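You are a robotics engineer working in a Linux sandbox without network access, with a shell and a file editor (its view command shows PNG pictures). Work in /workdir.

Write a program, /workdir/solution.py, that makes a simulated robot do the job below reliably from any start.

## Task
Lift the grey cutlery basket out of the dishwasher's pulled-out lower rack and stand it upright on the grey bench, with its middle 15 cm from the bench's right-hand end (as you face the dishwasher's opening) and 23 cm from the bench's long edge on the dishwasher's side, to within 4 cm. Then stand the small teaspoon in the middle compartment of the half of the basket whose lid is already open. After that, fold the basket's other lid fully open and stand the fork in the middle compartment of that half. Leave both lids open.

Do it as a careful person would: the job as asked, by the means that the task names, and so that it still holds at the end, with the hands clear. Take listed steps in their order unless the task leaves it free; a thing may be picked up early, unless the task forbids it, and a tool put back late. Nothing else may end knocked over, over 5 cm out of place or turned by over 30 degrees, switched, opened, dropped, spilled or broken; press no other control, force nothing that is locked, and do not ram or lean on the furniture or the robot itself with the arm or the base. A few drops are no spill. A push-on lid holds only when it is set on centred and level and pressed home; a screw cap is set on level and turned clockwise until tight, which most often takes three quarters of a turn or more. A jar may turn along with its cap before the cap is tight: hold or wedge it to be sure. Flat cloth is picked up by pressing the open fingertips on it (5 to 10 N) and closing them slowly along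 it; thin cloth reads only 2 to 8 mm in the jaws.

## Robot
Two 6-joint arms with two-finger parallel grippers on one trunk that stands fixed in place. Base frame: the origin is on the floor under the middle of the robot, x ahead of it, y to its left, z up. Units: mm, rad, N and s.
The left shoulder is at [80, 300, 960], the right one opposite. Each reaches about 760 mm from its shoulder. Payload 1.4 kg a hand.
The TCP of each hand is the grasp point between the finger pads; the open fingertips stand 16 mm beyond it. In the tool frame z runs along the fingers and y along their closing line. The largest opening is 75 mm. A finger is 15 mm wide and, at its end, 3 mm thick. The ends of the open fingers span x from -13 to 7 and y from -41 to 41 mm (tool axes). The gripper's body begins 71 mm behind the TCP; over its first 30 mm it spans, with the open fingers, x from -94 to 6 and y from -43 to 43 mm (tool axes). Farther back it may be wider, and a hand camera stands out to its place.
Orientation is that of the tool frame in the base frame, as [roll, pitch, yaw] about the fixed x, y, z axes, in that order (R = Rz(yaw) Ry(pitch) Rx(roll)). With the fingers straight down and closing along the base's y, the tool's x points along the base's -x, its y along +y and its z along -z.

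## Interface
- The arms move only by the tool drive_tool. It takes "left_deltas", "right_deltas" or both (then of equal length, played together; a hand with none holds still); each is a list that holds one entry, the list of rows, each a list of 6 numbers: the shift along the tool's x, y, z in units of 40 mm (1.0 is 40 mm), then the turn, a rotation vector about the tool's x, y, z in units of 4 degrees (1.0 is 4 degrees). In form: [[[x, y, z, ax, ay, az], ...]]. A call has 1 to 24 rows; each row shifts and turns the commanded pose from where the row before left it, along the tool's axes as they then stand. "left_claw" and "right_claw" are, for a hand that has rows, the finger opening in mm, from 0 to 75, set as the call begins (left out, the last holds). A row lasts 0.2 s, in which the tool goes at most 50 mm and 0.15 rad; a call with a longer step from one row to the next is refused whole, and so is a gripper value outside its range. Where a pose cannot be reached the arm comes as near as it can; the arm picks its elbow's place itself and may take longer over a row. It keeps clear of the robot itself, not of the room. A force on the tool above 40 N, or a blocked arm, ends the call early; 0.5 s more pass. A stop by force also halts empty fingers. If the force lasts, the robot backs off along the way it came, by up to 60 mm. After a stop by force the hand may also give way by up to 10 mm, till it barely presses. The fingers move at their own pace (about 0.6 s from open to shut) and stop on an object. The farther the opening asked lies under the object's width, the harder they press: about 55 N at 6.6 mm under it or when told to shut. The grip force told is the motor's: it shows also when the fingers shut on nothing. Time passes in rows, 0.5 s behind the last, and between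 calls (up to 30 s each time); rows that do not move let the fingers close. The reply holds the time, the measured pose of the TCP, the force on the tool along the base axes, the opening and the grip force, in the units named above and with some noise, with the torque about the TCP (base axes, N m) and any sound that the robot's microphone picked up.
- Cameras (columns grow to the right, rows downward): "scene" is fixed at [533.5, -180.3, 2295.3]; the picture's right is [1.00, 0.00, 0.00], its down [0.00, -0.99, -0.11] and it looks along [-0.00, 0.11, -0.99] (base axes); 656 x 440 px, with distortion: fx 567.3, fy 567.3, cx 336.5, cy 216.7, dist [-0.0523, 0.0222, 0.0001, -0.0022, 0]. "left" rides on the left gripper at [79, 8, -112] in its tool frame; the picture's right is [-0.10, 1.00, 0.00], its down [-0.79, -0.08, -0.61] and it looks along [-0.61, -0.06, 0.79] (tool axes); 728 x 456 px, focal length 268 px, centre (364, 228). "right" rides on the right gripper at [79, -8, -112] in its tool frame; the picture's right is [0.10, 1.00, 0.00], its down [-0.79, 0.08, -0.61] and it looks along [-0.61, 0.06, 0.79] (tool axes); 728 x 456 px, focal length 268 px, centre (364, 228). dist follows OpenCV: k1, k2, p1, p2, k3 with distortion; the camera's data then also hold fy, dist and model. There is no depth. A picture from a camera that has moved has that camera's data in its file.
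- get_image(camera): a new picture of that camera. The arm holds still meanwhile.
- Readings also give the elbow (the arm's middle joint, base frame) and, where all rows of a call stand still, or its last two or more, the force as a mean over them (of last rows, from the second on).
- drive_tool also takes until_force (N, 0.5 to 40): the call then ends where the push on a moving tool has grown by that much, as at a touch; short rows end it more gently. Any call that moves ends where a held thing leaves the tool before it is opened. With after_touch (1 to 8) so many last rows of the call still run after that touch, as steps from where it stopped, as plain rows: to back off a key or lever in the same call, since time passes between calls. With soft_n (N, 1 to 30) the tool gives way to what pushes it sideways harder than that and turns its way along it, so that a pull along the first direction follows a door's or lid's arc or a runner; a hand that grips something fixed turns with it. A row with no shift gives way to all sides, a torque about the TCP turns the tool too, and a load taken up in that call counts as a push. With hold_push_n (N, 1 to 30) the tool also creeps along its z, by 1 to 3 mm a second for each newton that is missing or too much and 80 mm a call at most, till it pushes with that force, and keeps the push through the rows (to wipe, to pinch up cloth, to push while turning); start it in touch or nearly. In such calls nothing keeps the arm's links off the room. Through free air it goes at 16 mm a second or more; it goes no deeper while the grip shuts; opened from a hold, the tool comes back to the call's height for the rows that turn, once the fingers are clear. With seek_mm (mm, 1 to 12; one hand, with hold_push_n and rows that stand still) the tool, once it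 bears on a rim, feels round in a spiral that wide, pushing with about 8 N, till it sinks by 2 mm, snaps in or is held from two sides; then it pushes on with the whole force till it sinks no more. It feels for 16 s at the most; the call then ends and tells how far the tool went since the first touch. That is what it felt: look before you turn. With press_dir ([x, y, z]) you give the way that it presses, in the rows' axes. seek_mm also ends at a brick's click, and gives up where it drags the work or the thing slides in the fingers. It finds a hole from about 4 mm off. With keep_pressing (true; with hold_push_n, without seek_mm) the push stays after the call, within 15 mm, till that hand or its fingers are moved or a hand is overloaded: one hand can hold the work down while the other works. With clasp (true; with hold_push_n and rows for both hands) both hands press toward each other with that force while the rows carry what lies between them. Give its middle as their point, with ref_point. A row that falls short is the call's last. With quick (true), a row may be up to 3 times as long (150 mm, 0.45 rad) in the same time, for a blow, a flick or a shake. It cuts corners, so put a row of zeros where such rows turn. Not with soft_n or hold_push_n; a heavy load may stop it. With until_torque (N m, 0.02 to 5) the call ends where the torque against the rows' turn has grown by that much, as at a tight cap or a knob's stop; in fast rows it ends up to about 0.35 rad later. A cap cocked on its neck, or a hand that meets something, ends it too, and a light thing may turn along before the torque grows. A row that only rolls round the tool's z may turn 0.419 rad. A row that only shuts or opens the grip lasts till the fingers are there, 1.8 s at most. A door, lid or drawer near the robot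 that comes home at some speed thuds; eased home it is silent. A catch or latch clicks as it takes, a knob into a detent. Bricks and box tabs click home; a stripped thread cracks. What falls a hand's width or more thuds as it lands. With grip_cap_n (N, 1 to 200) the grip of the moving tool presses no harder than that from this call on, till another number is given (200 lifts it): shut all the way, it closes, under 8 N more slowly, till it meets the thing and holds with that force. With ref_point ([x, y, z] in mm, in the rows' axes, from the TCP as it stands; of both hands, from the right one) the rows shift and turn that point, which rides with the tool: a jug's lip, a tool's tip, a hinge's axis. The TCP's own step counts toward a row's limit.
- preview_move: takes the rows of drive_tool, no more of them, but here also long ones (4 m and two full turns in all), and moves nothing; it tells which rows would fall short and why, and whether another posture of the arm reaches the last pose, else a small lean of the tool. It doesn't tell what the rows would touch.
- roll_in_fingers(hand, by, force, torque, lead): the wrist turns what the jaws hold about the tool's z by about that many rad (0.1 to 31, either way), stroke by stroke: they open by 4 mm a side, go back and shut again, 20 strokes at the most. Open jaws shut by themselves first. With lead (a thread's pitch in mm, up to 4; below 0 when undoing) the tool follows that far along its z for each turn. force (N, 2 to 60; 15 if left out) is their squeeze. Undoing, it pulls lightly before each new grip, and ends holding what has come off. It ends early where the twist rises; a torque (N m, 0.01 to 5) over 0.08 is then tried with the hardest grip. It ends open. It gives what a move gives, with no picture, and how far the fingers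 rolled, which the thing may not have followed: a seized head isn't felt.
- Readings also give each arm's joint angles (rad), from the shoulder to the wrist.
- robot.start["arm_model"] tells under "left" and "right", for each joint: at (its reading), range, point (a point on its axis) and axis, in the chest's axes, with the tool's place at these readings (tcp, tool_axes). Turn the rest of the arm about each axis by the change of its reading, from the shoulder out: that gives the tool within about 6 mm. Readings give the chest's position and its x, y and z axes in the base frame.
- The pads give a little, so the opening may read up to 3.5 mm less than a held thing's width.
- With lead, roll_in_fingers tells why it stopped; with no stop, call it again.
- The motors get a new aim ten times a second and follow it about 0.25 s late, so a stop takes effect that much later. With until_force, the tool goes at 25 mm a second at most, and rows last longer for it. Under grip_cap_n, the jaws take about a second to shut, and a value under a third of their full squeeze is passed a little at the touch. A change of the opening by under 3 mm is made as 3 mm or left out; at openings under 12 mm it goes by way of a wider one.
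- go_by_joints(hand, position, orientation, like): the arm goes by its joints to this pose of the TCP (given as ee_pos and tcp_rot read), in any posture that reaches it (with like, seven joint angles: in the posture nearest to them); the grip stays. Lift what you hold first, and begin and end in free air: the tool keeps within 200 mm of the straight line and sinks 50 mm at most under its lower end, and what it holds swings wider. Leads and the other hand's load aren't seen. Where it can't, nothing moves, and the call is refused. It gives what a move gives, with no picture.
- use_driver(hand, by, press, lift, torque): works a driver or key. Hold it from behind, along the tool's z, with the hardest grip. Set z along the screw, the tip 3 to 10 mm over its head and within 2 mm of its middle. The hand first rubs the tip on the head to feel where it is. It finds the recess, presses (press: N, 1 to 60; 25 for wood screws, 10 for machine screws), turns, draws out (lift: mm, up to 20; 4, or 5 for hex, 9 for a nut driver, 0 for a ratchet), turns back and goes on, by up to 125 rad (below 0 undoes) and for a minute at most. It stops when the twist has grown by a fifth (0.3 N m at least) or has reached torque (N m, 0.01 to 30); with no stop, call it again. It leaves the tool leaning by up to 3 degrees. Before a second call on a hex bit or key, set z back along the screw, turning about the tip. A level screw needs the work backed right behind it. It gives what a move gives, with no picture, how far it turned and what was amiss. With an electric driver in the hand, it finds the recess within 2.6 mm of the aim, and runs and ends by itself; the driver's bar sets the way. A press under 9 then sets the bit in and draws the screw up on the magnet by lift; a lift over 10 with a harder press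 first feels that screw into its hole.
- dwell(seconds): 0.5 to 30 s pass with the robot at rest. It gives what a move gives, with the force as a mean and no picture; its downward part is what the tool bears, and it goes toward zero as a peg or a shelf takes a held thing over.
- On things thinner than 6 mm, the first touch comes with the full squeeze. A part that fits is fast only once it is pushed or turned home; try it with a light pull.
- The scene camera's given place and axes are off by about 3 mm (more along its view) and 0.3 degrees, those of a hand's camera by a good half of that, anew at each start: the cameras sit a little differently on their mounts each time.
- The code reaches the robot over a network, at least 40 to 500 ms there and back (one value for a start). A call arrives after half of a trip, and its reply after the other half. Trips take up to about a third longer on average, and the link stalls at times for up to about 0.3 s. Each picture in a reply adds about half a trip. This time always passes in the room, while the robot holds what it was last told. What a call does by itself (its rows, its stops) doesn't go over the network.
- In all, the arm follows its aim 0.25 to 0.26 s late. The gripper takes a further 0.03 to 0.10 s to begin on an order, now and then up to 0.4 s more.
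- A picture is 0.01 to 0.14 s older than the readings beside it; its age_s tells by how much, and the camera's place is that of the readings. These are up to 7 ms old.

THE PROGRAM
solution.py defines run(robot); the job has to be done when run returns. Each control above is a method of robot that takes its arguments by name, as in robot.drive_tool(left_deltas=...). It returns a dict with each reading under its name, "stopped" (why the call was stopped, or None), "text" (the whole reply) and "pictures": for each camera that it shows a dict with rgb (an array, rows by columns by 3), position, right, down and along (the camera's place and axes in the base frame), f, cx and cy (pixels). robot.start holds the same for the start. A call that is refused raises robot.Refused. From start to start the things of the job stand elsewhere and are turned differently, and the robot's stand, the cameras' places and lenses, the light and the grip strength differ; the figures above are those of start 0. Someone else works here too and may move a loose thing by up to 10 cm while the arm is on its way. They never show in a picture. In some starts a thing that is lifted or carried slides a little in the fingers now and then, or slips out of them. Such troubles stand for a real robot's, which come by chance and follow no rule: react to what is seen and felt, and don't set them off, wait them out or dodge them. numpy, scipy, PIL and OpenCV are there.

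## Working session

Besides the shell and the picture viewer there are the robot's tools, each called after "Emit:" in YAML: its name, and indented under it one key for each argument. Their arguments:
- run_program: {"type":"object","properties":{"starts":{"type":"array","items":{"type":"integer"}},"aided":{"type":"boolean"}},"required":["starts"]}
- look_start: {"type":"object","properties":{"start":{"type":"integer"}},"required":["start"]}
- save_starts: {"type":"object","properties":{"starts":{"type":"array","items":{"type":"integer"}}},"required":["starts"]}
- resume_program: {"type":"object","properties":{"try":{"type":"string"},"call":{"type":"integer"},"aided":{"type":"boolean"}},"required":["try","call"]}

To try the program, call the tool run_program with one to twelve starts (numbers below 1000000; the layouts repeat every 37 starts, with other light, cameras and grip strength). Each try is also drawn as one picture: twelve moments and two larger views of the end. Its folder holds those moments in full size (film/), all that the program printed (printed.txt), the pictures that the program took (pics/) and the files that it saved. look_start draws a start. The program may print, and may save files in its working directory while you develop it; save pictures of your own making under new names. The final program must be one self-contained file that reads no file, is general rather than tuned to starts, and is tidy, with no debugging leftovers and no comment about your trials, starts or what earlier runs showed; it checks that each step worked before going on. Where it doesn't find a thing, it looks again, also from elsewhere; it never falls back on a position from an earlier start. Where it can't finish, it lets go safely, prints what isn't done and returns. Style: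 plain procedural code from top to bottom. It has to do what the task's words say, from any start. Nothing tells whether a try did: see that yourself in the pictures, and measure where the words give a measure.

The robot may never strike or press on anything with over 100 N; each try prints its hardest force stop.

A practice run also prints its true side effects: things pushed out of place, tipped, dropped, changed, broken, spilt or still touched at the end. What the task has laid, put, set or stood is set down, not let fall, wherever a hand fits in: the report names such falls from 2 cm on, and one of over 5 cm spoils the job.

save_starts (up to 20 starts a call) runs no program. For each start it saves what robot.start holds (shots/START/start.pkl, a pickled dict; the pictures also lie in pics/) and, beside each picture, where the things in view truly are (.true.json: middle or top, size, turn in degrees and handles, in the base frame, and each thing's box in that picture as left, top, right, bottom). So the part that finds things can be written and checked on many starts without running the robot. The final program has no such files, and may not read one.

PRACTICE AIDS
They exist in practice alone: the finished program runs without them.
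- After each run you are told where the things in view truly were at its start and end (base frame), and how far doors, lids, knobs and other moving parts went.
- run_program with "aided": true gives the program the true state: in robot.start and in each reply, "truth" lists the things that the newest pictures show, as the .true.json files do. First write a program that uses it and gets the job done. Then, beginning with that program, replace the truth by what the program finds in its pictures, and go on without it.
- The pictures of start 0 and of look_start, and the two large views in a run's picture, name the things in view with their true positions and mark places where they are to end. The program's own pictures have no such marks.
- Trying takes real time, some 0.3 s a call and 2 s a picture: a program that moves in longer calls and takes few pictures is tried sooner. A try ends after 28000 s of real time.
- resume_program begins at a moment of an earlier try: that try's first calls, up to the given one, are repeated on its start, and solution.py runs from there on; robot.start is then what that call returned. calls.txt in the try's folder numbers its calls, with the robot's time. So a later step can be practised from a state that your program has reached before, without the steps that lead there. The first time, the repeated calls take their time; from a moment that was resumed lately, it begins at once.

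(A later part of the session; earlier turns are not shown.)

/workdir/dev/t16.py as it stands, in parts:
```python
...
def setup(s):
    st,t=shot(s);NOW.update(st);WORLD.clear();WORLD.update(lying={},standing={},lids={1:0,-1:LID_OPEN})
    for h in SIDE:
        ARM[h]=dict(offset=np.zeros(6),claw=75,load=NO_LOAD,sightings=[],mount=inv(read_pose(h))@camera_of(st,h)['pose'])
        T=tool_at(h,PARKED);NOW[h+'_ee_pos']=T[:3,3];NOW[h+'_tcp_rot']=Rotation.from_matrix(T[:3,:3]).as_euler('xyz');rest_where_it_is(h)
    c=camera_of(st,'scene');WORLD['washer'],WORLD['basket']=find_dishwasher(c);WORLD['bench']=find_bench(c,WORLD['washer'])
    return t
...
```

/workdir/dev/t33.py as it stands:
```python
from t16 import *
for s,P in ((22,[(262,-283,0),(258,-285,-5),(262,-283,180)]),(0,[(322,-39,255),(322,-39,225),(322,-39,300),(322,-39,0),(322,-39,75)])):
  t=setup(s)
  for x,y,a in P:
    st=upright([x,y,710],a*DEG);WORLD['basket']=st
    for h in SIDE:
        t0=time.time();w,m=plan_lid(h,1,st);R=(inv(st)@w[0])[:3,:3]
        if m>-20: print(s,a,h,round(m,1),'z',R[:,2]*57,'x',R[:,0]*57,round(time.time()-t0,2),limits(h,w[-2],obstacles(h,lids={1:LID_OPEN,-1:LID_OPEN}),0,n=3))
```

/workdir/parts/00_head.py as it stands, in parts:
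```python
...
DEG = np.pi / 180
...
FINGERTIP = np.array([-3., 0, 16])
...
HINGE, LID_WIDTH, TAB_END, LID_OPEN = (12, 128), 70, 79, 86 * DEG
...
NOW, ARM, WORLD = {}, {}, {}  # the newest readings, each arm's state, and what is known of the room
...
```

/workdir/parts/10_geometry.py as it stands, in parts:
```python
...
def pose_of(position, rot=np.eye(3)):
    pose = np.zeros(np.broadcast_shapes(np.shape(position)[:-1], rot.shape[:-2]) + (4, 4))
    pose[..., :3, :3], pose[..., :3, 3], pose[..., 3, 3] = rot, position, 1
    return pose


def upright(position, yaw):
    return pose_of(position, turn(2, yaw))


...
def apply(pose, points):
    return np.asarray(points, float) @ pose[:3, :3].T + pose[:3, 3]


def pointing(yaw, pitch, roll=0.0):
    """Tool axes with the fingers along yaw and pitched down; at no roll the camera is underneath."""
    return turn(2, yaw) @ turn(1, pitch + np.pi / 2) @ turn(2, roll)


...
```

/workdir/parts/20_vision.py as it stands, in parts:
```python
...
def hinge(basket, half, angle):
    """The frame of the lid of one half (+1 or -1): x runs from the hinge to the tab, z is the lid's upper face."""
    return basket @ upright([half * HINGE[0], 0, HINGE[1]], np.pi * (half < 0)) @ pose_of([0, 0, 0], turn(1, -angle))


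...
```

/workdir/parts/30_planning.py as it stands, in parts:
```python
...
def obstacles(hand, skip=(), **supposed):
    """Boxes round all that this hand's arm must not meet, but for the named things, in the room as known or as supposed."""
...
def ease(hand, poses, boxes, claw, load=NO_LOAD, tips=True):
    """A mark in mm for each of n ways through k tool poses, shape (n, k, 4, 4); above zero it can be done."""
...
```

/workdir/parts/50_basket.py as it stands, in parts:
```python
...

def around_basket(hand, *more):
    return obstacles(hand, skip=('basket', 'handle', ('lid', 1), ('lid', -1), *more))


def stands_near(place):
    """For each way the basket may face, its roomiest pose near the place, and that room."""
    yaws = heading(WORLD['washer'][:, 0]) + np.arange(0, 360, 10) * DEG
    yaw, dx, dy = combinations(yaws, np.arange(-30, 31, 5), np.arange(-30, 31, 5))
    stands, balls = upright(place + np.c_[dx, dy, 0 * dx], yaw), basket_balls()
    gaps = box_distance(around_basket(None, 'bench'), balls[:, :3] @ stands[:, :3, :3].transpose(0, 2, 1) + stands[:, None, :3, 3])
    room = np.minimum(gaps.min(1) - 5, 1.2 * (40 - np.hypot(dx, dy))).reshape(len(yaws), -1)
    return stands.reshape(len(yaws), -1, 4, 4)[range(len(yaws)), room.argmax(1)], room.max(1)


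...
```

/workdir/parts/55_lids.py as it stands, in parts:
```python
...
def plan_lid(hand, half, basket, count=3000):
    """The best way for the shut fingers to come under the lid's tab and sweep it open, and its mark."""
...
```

View /workdir/start0/pics/000_scene.png

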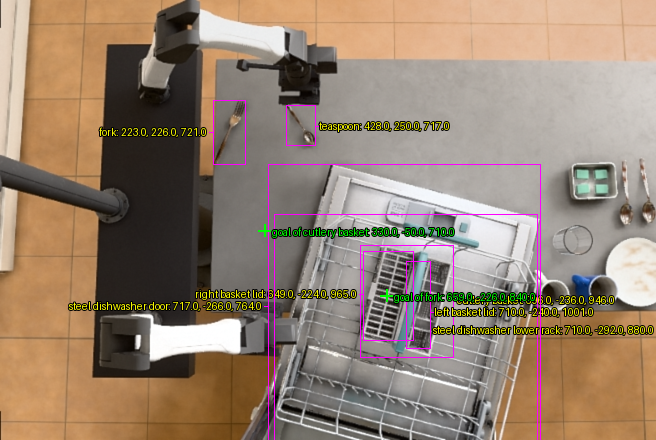

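View /workdir/runs/013_start21/film.png

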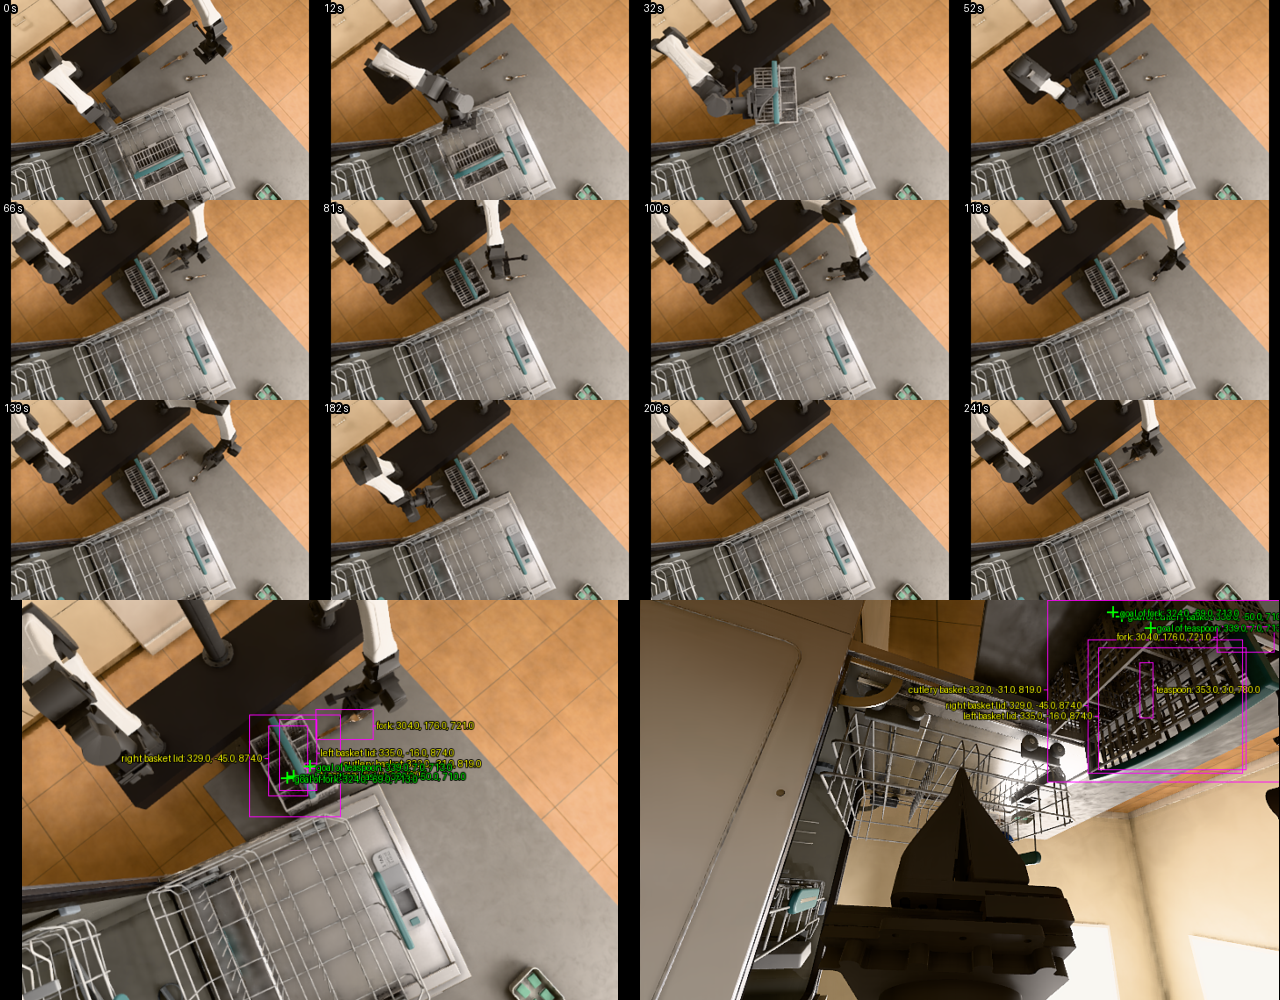

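```bash
cd /workdir; cat runs/013_start21/printed.txt; cat shots/0/pics/000_scene.true.json | head -c 3500; cat dev/t32.py
```

```text
15 lifted r t 26.0 p [ 688.2 -231.3 1216.4] err [  3.8   1.2 -33.9] [-1.3  5.5  0.2] F [-6.9, -0.3, -6.5] open 13.4
18 over r t 35.7 p [ 319.6  -57.2 1123.4] err [  1.4   0.8 -11. ] [-1.1  2.2 -0.5] F [0.3, -0.5, 0.5] open 13.4
held miss [ 8.6 -5.  -0.6]
20 foot miss [ 2.2 30.3] r t 37.0 p [ 322.1  -28.5 1118.4] err [  1.7  -0.8 -16. ] [-1.8  2.8 -0.6] F [-4.3, -1.4, -4.5] open 13.4
21 foot miss [1.8 4. ] r t 39.0 p [ 323.3  -25.4 1032.1] err [  1.2  -1.7 -12.3] [-1.5  2.4 -0.6] F [2.1, 0.0, 0.1] open 13.4
22 foot miss [-1.  0.] r t 40.8 p [321.3 -24.2 952.7] err [  0.2  -0.4 -11.7] [-1.6  2.3 -0.5] F [0.3, -0.6, -0.4] open 13.4
33 touch r t 49.3 p [321.4 -24.4 927.3] err [ 0.3 -0.6  6.9] [ 0.8 -0.4  0.1] F [-2.6, -2.1, 8.1] open 13.4
34 let go r t 50.7 p [321.3 -24.2 921.5] err [ 0.2 -0.5  1. ] [ 0.5  0.3 -0. ] F [-0.9, -0.1, 0.5] open 45.4
teaspoon left marks [-205.2  -58.1  -25.1]
lay ready teaspoon 59.906951904296875 left [478.9 258.2 710. ] -79.80000000000003 [ 0.  0. -1.]
teaspoon seen [493.3 229.9 717.3] -117.5025514404896
teaspoon tracked [490.9 229.4 719. ] -117.88958533573594 0.3940597985787978
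61 touch l t 108.0 p [503.  252.5 735. ] err [0.4 1.  6. ] [-0.3 -0.4 -0. ] F [-1.7, -0.5, 3.6] open 49.8
62 shut l t 109.5 p [504.4 252.3 735. ] err [1.8 0.8 6. ] [-0.3 -0.4 -0. ] F [-0.9, -0.9, 3.7] open 6.7
sits [-26.5   1.2  16. ] [-25.   0.  16.]
in hand 0.41 [5.  0.1 3.3] [-0.8 -6.8 -1.4] tip [ 3.5 -1.5 11.5]
in hand 0.65 [-0.2  0.3 -1.2] [0. 3. 1.] tip [ 0.2  1.6 -4.9]
teaspoon left marks [92.  95.6 98.6]
teaspoon seen [485.2 255.5 716.7] -79.47998534255296
teaspoon tracked [478.9 258.2 721. ] -81.77168332219509 0.24865444316390162
93 touch l t 140.9 p [473.  311.7 734.9] err [1.7 1.2 5. ] [-0.1 -0.2 -0.3] F [-5.8, -1.5, 5.0] open 49.8
94 shut l t 142.5 p [474.6 312.4 735.2] err [3.3 1.9 5.3] [-0.5 -0.5 -0.2] F [-0.4, 0.4, 3.8] open 7.8
sits [-54.3   3.6  14.1] [-52.9   0.   18.8]
in hand 0.24 [ 0.2 -0.4  7.2] [-0.7 -8.3 -1.1] tip [-1.8 -1.6 17.3]
in hand 0.65 [7.1 1.  0.5] [0.5 0.1 0.4] tip [7.1 1.5 0.4]
in hand 0.25 [ 4.   1.2 -2.5] [-2.8  2.   0.4] tip [ 4.3  2.  -5. ]
111 half way l t 162.1 p [355.3  20.9 913.6] err [-0.1 -0.2 -0.3] [0.1 0.3 0. ] F [-4.1, 2.0, -2.1] open 7.8
113 in l t 164.4 p [358.1  19.6 855.7] err [ 2.7 -1.5  3.8] [0.  0.1 0.1] F [2.1, 0.2, 0.9] open 7.8
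117 touch [-55.7  15.4  13.7   1. ] l t 167.7 p [359.4  18.5 842.9] err [ 4.  -2.6  7. ] [-0.4 -0.4  0.1] F [0.3, 0.5, 3.2] open 7.8
fork right marks [-138.1 -137.3 -136.9]
lay ready fork 15.341178894042969 left [399.2 178.  710. ] 0.2000000000000003 [-0.3  0.  -0.9]
fork seen [315.4 191.4 713.3] 80.71118581880322
fork tracked [312.7 191.3 716.6] 81.36227485295201 0.3902263245729513
154 touch l t 236.8 p [308.6 164.9 732.3] err [-0.3 -1.4  7.2] [-0.5  0.4 -0.3] F [-3.6, 1.3, 9.4] open 49.7
155 shut l t 238.3 p [310.1 164.7 732.2] err [ 1.2 -1.5  7.1] [-1.2  0.2 -0.3] F [-2.1, 2.4, 8.5] open 7.8
sits [-26.7  -1.4  15.5] [-25.3   0.   18.5]
in hand 0.22 [-1.   0.1 -2.2] [0.3 4.4 0. ] tip [ 0.4  0.  -9.8]
Traceback (most recent call last):
  File "solution.py", line 1254, in run
    try: _run(_Spy(robot))
         ~~~~^^^^^^^^^^^^^
  File "solution.py", line 1230, in run
    stand_piece('fork', 1)
    ~~~~~~~~~~~^^^^^^^^^^^
  File "solution.py", line 1211, in stand_piece
    lay_ready(name, hand)
    ~~~~~~~~~^^^^^^^^^^^^
  File "solution.py", line 1171, in lay_ready
    lay_down(hand, name, pick_up(hand, name, grip), place)
                         ~~~~~~~^^^^^^^^^^^^^^^^^^
  File "solution.py", line 1130, in pick_up
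    glide(hand, shifted(tool_aimed(hand), [0, 0, 80]), step=12)
    ~~~~~^^^^^^^^^^^^^^^^^^^^^^^^^^^^^^^^^^^^^^^^^^^^^^^^^^^^^^
  File "solution.py", line 694, in glide
    drive(hand, way, claw)
    ~~~~~^^^^^^^^^^^^^^^^^
  File "solution.py", line 672, in drive
    raise Setback('the %s arm was stopped: %s' % (hand, NOW['stopped']))
<run_path>.Setback: the left arm was stopped: stopped in row 7 (left hand): the held thing left the tool; the commanded pose is now the measured one

{"time_s": 0.0, "things": [{"name": "cutlery basket", "centre": [696.0, -236.0, 946.0], "size": [164.0, 227.0, 219.0], "yaw": 165.0, "tilt": 0, "foot_top_z": [837.0, 1056.0], "handles": [[696.0, -236.0, 1049.0]], "box": [360, 245, 453, 357]}, {"name": "loading bench", "top": [1000.0, 85.0, 710.0], "size": [1620.0, 710.0], "yaw": -180.0}, {"name": "teaspoon", "centre": [428.0, 250.0, 717.0], "size": [140.0, 29.0, 14.0], "yaw": -57.0, "tilt": 0, "foot_top_z": [710.0, 724.0], "handles": [[417.0, 266.0, 717.0]], "box": [286, 105, 315, 145]}, {"name": "right basket lid", "centre": [649.0, -224.0, 965.0], "handles": [[612.0, -214.0, 965.0]], "moves": "turns", "axis": [0.26, 0.97, 0.0], "pivot": [685.0, -233.0, 965.0], "now": -0.0, "shut_open": [0.0, 86.0], "box": [363, 251, 413, 340]}, {"name": "fork", "centre": [223.0, 226.0, 721.0], "size": [195.0, 25.0, 22.0], "yaw": 66.0, "tilt": 0, "foot_top_z": [710.0, 732.0], "handles": [[212.0, 201.0, 717.0]], "box": [213, 100, 245, 164]}, {"name": "basket middle right well", "top": [659.0, -226.0, 840.0], "size": [72.0, 56.0], "yaw": 165.0}, {"name": "steel dishwasher lower rack", "centre": [710.0, -292.0, 880.0], "handles": [[766.0, -88.0, 1020.0]], "moves": "slides", "axis": [0.26, 0.97, 0.0], "now": 525.0, "shut_open": [0.0, 525.0], "box": [274, 214, 537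, 446]}, {"name": "left basket lid", "centre": [710.0, -240.0, 1001.0], "handles": [[713.0, -240.0, 1040.0]], "moves": "turns", "axis": [-0.26, -0.97, 0.0], "pivot": [708.0, -239.0, 965.0], "now": 86.0, "shut_open": [0.0, 86.0], "box": [406, 261, 430, 348]}, {"name": "steel dishwasher door", "centre": [717.0, -266.0, 764.0], "handles": [[776.0, -44.0, 742.0], [801.0, 47.0, 766.0]], "moves": "turns", "axis": [-0.97, 0.26, 0.0], "pivot": [640.0, -557.0, 785.0], "now": 90.0, "shut_open": [0.0, 90.0], "box": [268, 164, 540, 446]}]}from t16 import *
s=22;t=setup(s);goal=basket_goal()
for st in (upright([262,-283,710],0),upright([262,-283,710],np.pi)):
    WORLD['basket']=st;WORLD['lids']={1:0,-1:LID_OPEN};WORLD['standing']={};print('yaw',heading(st[:,0]))
    skew,pitch,roll=combinations(np.arange(-70,71,5)*DEG,np.arange(0,13,3)*DEG,[np.pi/2,-np.pi/2]);G=side_grip(1,skew,pitch,roll)
    for h in SIDE:
        P=st@G;m=ease(h,np.stack([backed(P,45),P,shifted(P,[0,0,170])],1),around_basket(h),50)
        m=np.minimum(m,ease(h,np.stack([backed(P,45),P],1),obstacles(h,('handle',('lid',-1))),40)+5)
        k=m.argmax();print(' %s %.0f (sk %.0f p %.0f r %.0f)'%(h[0],m[k],skew[k]/DEG,pitch[k]/DEG,roll[k]/DEG),limits(h,P[k],around_basket(h),50))
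        w,m=plan_lid(h,1);print('  lid',m,limits(h,w[1],around_basket(h),0))
    for n,half in (('teaspoon',-1),('fork',1)):
      if n=='fork': WORLD['lids'][1]=LID_OPEN
      for h in SIDE:
        for sl in (45,54,62):
          for eg in (18,) if n=='teaspoon' else (22,42):
            g=piece_grip(CUTLERY[n][0,0]+eg,np.array(sl*DEG));P,m=plan_standing(h,n,g,half,20000);X=inv(st)@P@inv(g)
            print(' ',n,h,sl,eg,round(m,1),'foot',apply(X,CUTLERY[n][-1]*[1,0,1]),'toolz',P[:3,2]*57,limits(h,P,obstacles(h,('bench',)),20,carried(piece_balls(n),g),2))
```

```bash
cd /workdir; python3 - <<'P'
import re
s=open('parts/50_basket.py').read()
a=s.index('def around_basket');b=s.index('def stands_near')
open('parts/50_basket.py','w').write(s[:a]+s[b:])
P
cat > dev/t34.py <<'P'
from t16 import *
t=setup(0);st=upright([322,-39,710],255*DEG);WORLD['basket']=st;half=1;start=0;h='right'
for skew,pitch,roll in ((0,22,145),(0,22,180),(0,10,90),(20,22,145),(-20,22,145)):
    rot=st[:3,:3]@pointing(np.pi+skew*DEG,pitch*DEG,roll*DEG)
    tips = [apply(hinge(st, half, start), [[TAB_END + 22, 0, -26], [TAB_END - 5, 0, -24], [TAB_END - 5, 0, 8]])]
    tips += [apply(hinge(st, half, angle), [[LID_WIDTH + 1, 0, 3]]) for angle in np.linspace(min(start + 0.3, LID_OPEN), LID_OPEN, 6)]
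    tips += [apply(hinge(st, half, LID_OPEN), [[TAB_END, 0, -45]])]
    W=pose_of(np.vstack(tips)-rot@FINGERTIP,rot)
    close=obstacles(h,basket=st,lids={1:LID_OPEN,-1:LID_OPEN})
    print(skew,pitch,roll,ease(h,W[:,None],around_basket(h),0),ease(h,W[:,None],close,0,tips=False))
w,m=plan_lid(h,1,st);print(m,(inv(st)@w[0])[:3,:3]*57)
P
python3 dev/t34.py; python3 dev/t33.py
```

```text
0 22 145 [43.7 45.7 47.8 48.9 50.6 52.  41.7 26.3 12.8 53.6] [43.7 18.4 27.6 26.  29.9 37.3 39.5 24.9 10.1 53.6]
0 22 180 [  29.7  -31.4  -31.4  -44.3  -56.7  -72.5  -89.1 -104.6 -117.9  -69.8] [  29.7  -31.4  -31.4  -44.3  -56.7  -72.5  -89.1 -104.6 -117.9  -69.8]
0 10 90 [-11.3  -4.3  -0.3  12.5  26.7  39.7  50.3  56.   58.8  51.6] [-11.3  -4.3  -0.3  12.5  26.7  39.7  43.7  27.7  11.3  51.6]
20 22 145 [-16.3 -19.6  -4.6  -4.9  -5.   -4.5  -3.1  -0.6   3.   -4.6] [-16.3 -19.6  -4.6  -4.9  -5.   -4.5  -3.1  -0.6   3.   -4.6]
-20 22 145 [-64.3 -86.5 -42.4 -23.6 -29.4 -36.8 -44.6 -52.2 -58.9 -35.5] [-64.3 -86.5 -42.4 -23.6 -29.4 -36.8 -44.6 -52.2 -58.9 -35.5]
37.80785234998215 [[-17.4 -17.5 -51.4]
 [-43.   37.4   1.8]
 [ 33.1  39.3 -24.7]]
22 0 left -13.7 z [-38.7 -41.9  -0.1] x [ 36.2 -33.4 -28.7] 0.03 -4 hand[-57. -17. -35.   2.]~box[20. 55. 20.] | -2 hand[-15.   2.   5.   2.]~box[ 9. 40.  6.] | -2 hand[ 5. -2. 14.  2.]~box[ 70. 198.   6.] joints 9
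22 -5 left -17.0 z [-25.  -51.2  -1.2] x [ 47.1 -23.5  21.9] 0.02 -17 hand[-84. -34. -73.  12.]~box[20. 13. 79.] | -10 hand[-58. -11. -73.  12.]~box[ 70. 198.   6.] | -10 hand[-45.  23. -55.   2.]~box[20. 55. 20.] joints 3
22 180 left -4.5 z [-54.7  16.2  -0.4] x [-14.5 -48.2  26.8] 0.09 -51 limb0~box[120.  90. 354.] | -46 hand[ -44.    0. -135.   31.]~box[96. 96. 69.] | -34 limb3~box[  80.   80. 1144.] joints 1
22 180 right -3.4 z [-55.7  11.3  -4.6] x [11.3 55.9  0.2] 0.16 -25 hand[  87.    0. -114.   22.]~box[96. 96. 69.] | -5 hand[ 5. -2. 14.  2.]~box[ 9. 40.  6.] | -3 hand[-8.  2. 14.  2.]~box[ 70. 198.   6.] joints 1
0 255 left -18.0 z [-22.5  52.3  -3.3] x [-15.4 -10.  -54. ] 0.02 -4 hand[-8. -2. 14.  2.]~box[ 9. 40.  6.] | -4 hand[ 5. -2.  5.  2.]~box[ 70. 198.   6.] | -3 hand[  87.    0. -114.   22.]~box[242. 864.  63.] joints 3
0 255 right 37.8 z [-51.4   1.8 -24.7] x [-17.4 -43.   33.1] 0.11 -4 hand[-8. -2. 14.  2.]~box[ 70. 198.   6.] | -3 hand[-8.  2. 14.  2.]~box[ 9. 40.  6.] | 1 hand[ 5.  2. 14.  2.]~box[20. 90. 14.] joints 21
0 225 left -17.1 z [-40.8  39.8  -1.8] x [-38.9 -40.4 -10.3] 0.06 -4 hand[ 5. -5.  5.  2.]~box[ 70. 198.   6.] | -4 hand[5. 2. 5. 2.]~box[ 9. 40.  6.] | 3 hand[ 5.  2. 14.  2.]~box[20. 90. 14.] joints 8
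0 225 right 9.5 z [-41.9 -35.2 -15.9] x [ 23.6  -4.8 -51.6] 0.14 -4 hand[ 5. -2. 14.  2.]~box[ 70. 198.   6.] | -2 hand[-8.  2. 14.  2.]~box[ 9. 40.  6.] | 1 hand[-8. -2. 14.  2.]~box[20. 90. 14.] joints 27
0 300 right -0.7 z [-36.6  40.8 -15.6] x [ 18.8  -3.7 -53.7] 0.09 -5 hand[ 5.  2. 14.  2.]~box[ 70. 198.   6.] | -3 hand[-8. -2. 14.  2.]~box[ 9. 40.  6.] | 0 hand[-8.  2. 14.  2.]~box[20. 90. 14.] joints 17
0 0 left -20.0 z [-20.6 -53.   -4.2] x [-11.7   8.9 -55.1] 0.02 -6 hand[ -6. -34. -73.  12.]~box[20. 55. 20.] | -5 hand[-8.  2. 14.  2.]~box[ 9. 40.  6.] | -3 hand[ 5. -2. -5.  2.]~box[ 70. 198.   6.] joints 5
0 0 right -16.2 z [-25.6  42.8 -27.6] x [-18.2  21.1  49.7] 0.01 -54 limb0~box[520. 508. 130.] | -4 hand[-8.  2. 14.  2.]~box[ 70. 198.   6.] | -1 hand[ 5.  2. 14.  2.]~box[ 9. 40.  6.] joints 17
0 75 left 29.7 z [-55.5  -4.3 -12.1] x [-10.   48.2  28.8] 0.22 -5 hand[-8.  2. 14.  2.]~box[ 70. 198.   6.] | -3 hand[-8. -2. 14.  2.]~box[ 9. 40.  6.] | 2 hand[ 5. -2. 14.  2.]~box[20. 90. 14.] joints 17
```

```bash
cd /workdir; python3 - <<'P'
import cv2,numpy as np
a=[cv2.imread(f'shots/{s}/pics/000_scene.png') for s in (22,23)]
cv2.imwrite('view/a.png',cv2.resize(np.hstack(a),None,fx=1.4,fy=1.4))
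P
python3 - <<'P'
import json
for s in (22,23):
  for t in json.load(open(f'/workdir/shots/{s}/pics/000_scene.true.json'))['things']: print(s,t['name'],t.get('centre',t.get('top')),t.get('yaw'))
P
```

```text
22 cutlery basket [361.0, -695.0, 946.0] 120.0
22 loading bench [803.0, -682.0, 710.0] 135.0
22 teaspoon [562.0, -62.0, 717.0] 178.0
22 right basket lid [336.0, -653.0, 965.0] None
22 fork [373.0, -83.0, 721.0] 131.0
22 left basket lid [368.0, -707.0, 1001.0] None
22 steel dishwasher lower rack [331.0, -744.0, 880.0] None
22 steel dishwasher door [354.0, -731.0, 764.0] None
22 steel dishwasher tablet cover [552.0, -584.0, 814.0] None
23 cutlery basket [361.0, -695.0, 946.0] 120.0
23 loading bench [803.0, -682.0, 710.0] 135.0
23 teaspoon [547.0, -156.0, 717.0] -123.0
23 right basket lid [336.0, -653.0, 965.0] None
23 fork [419.0, 12.0, 721.0] 76.0
23 left basket lid [368.0, -707.0, 1001.0] None
23 steel dishwasher lower rack [331.0, -744.0, 880.0] None
23 steel dishwasher door [354.0, -731.0, 764.0] None
23 steel dishwasher tablet cover [552.0, -584.0, 814.0] None
```

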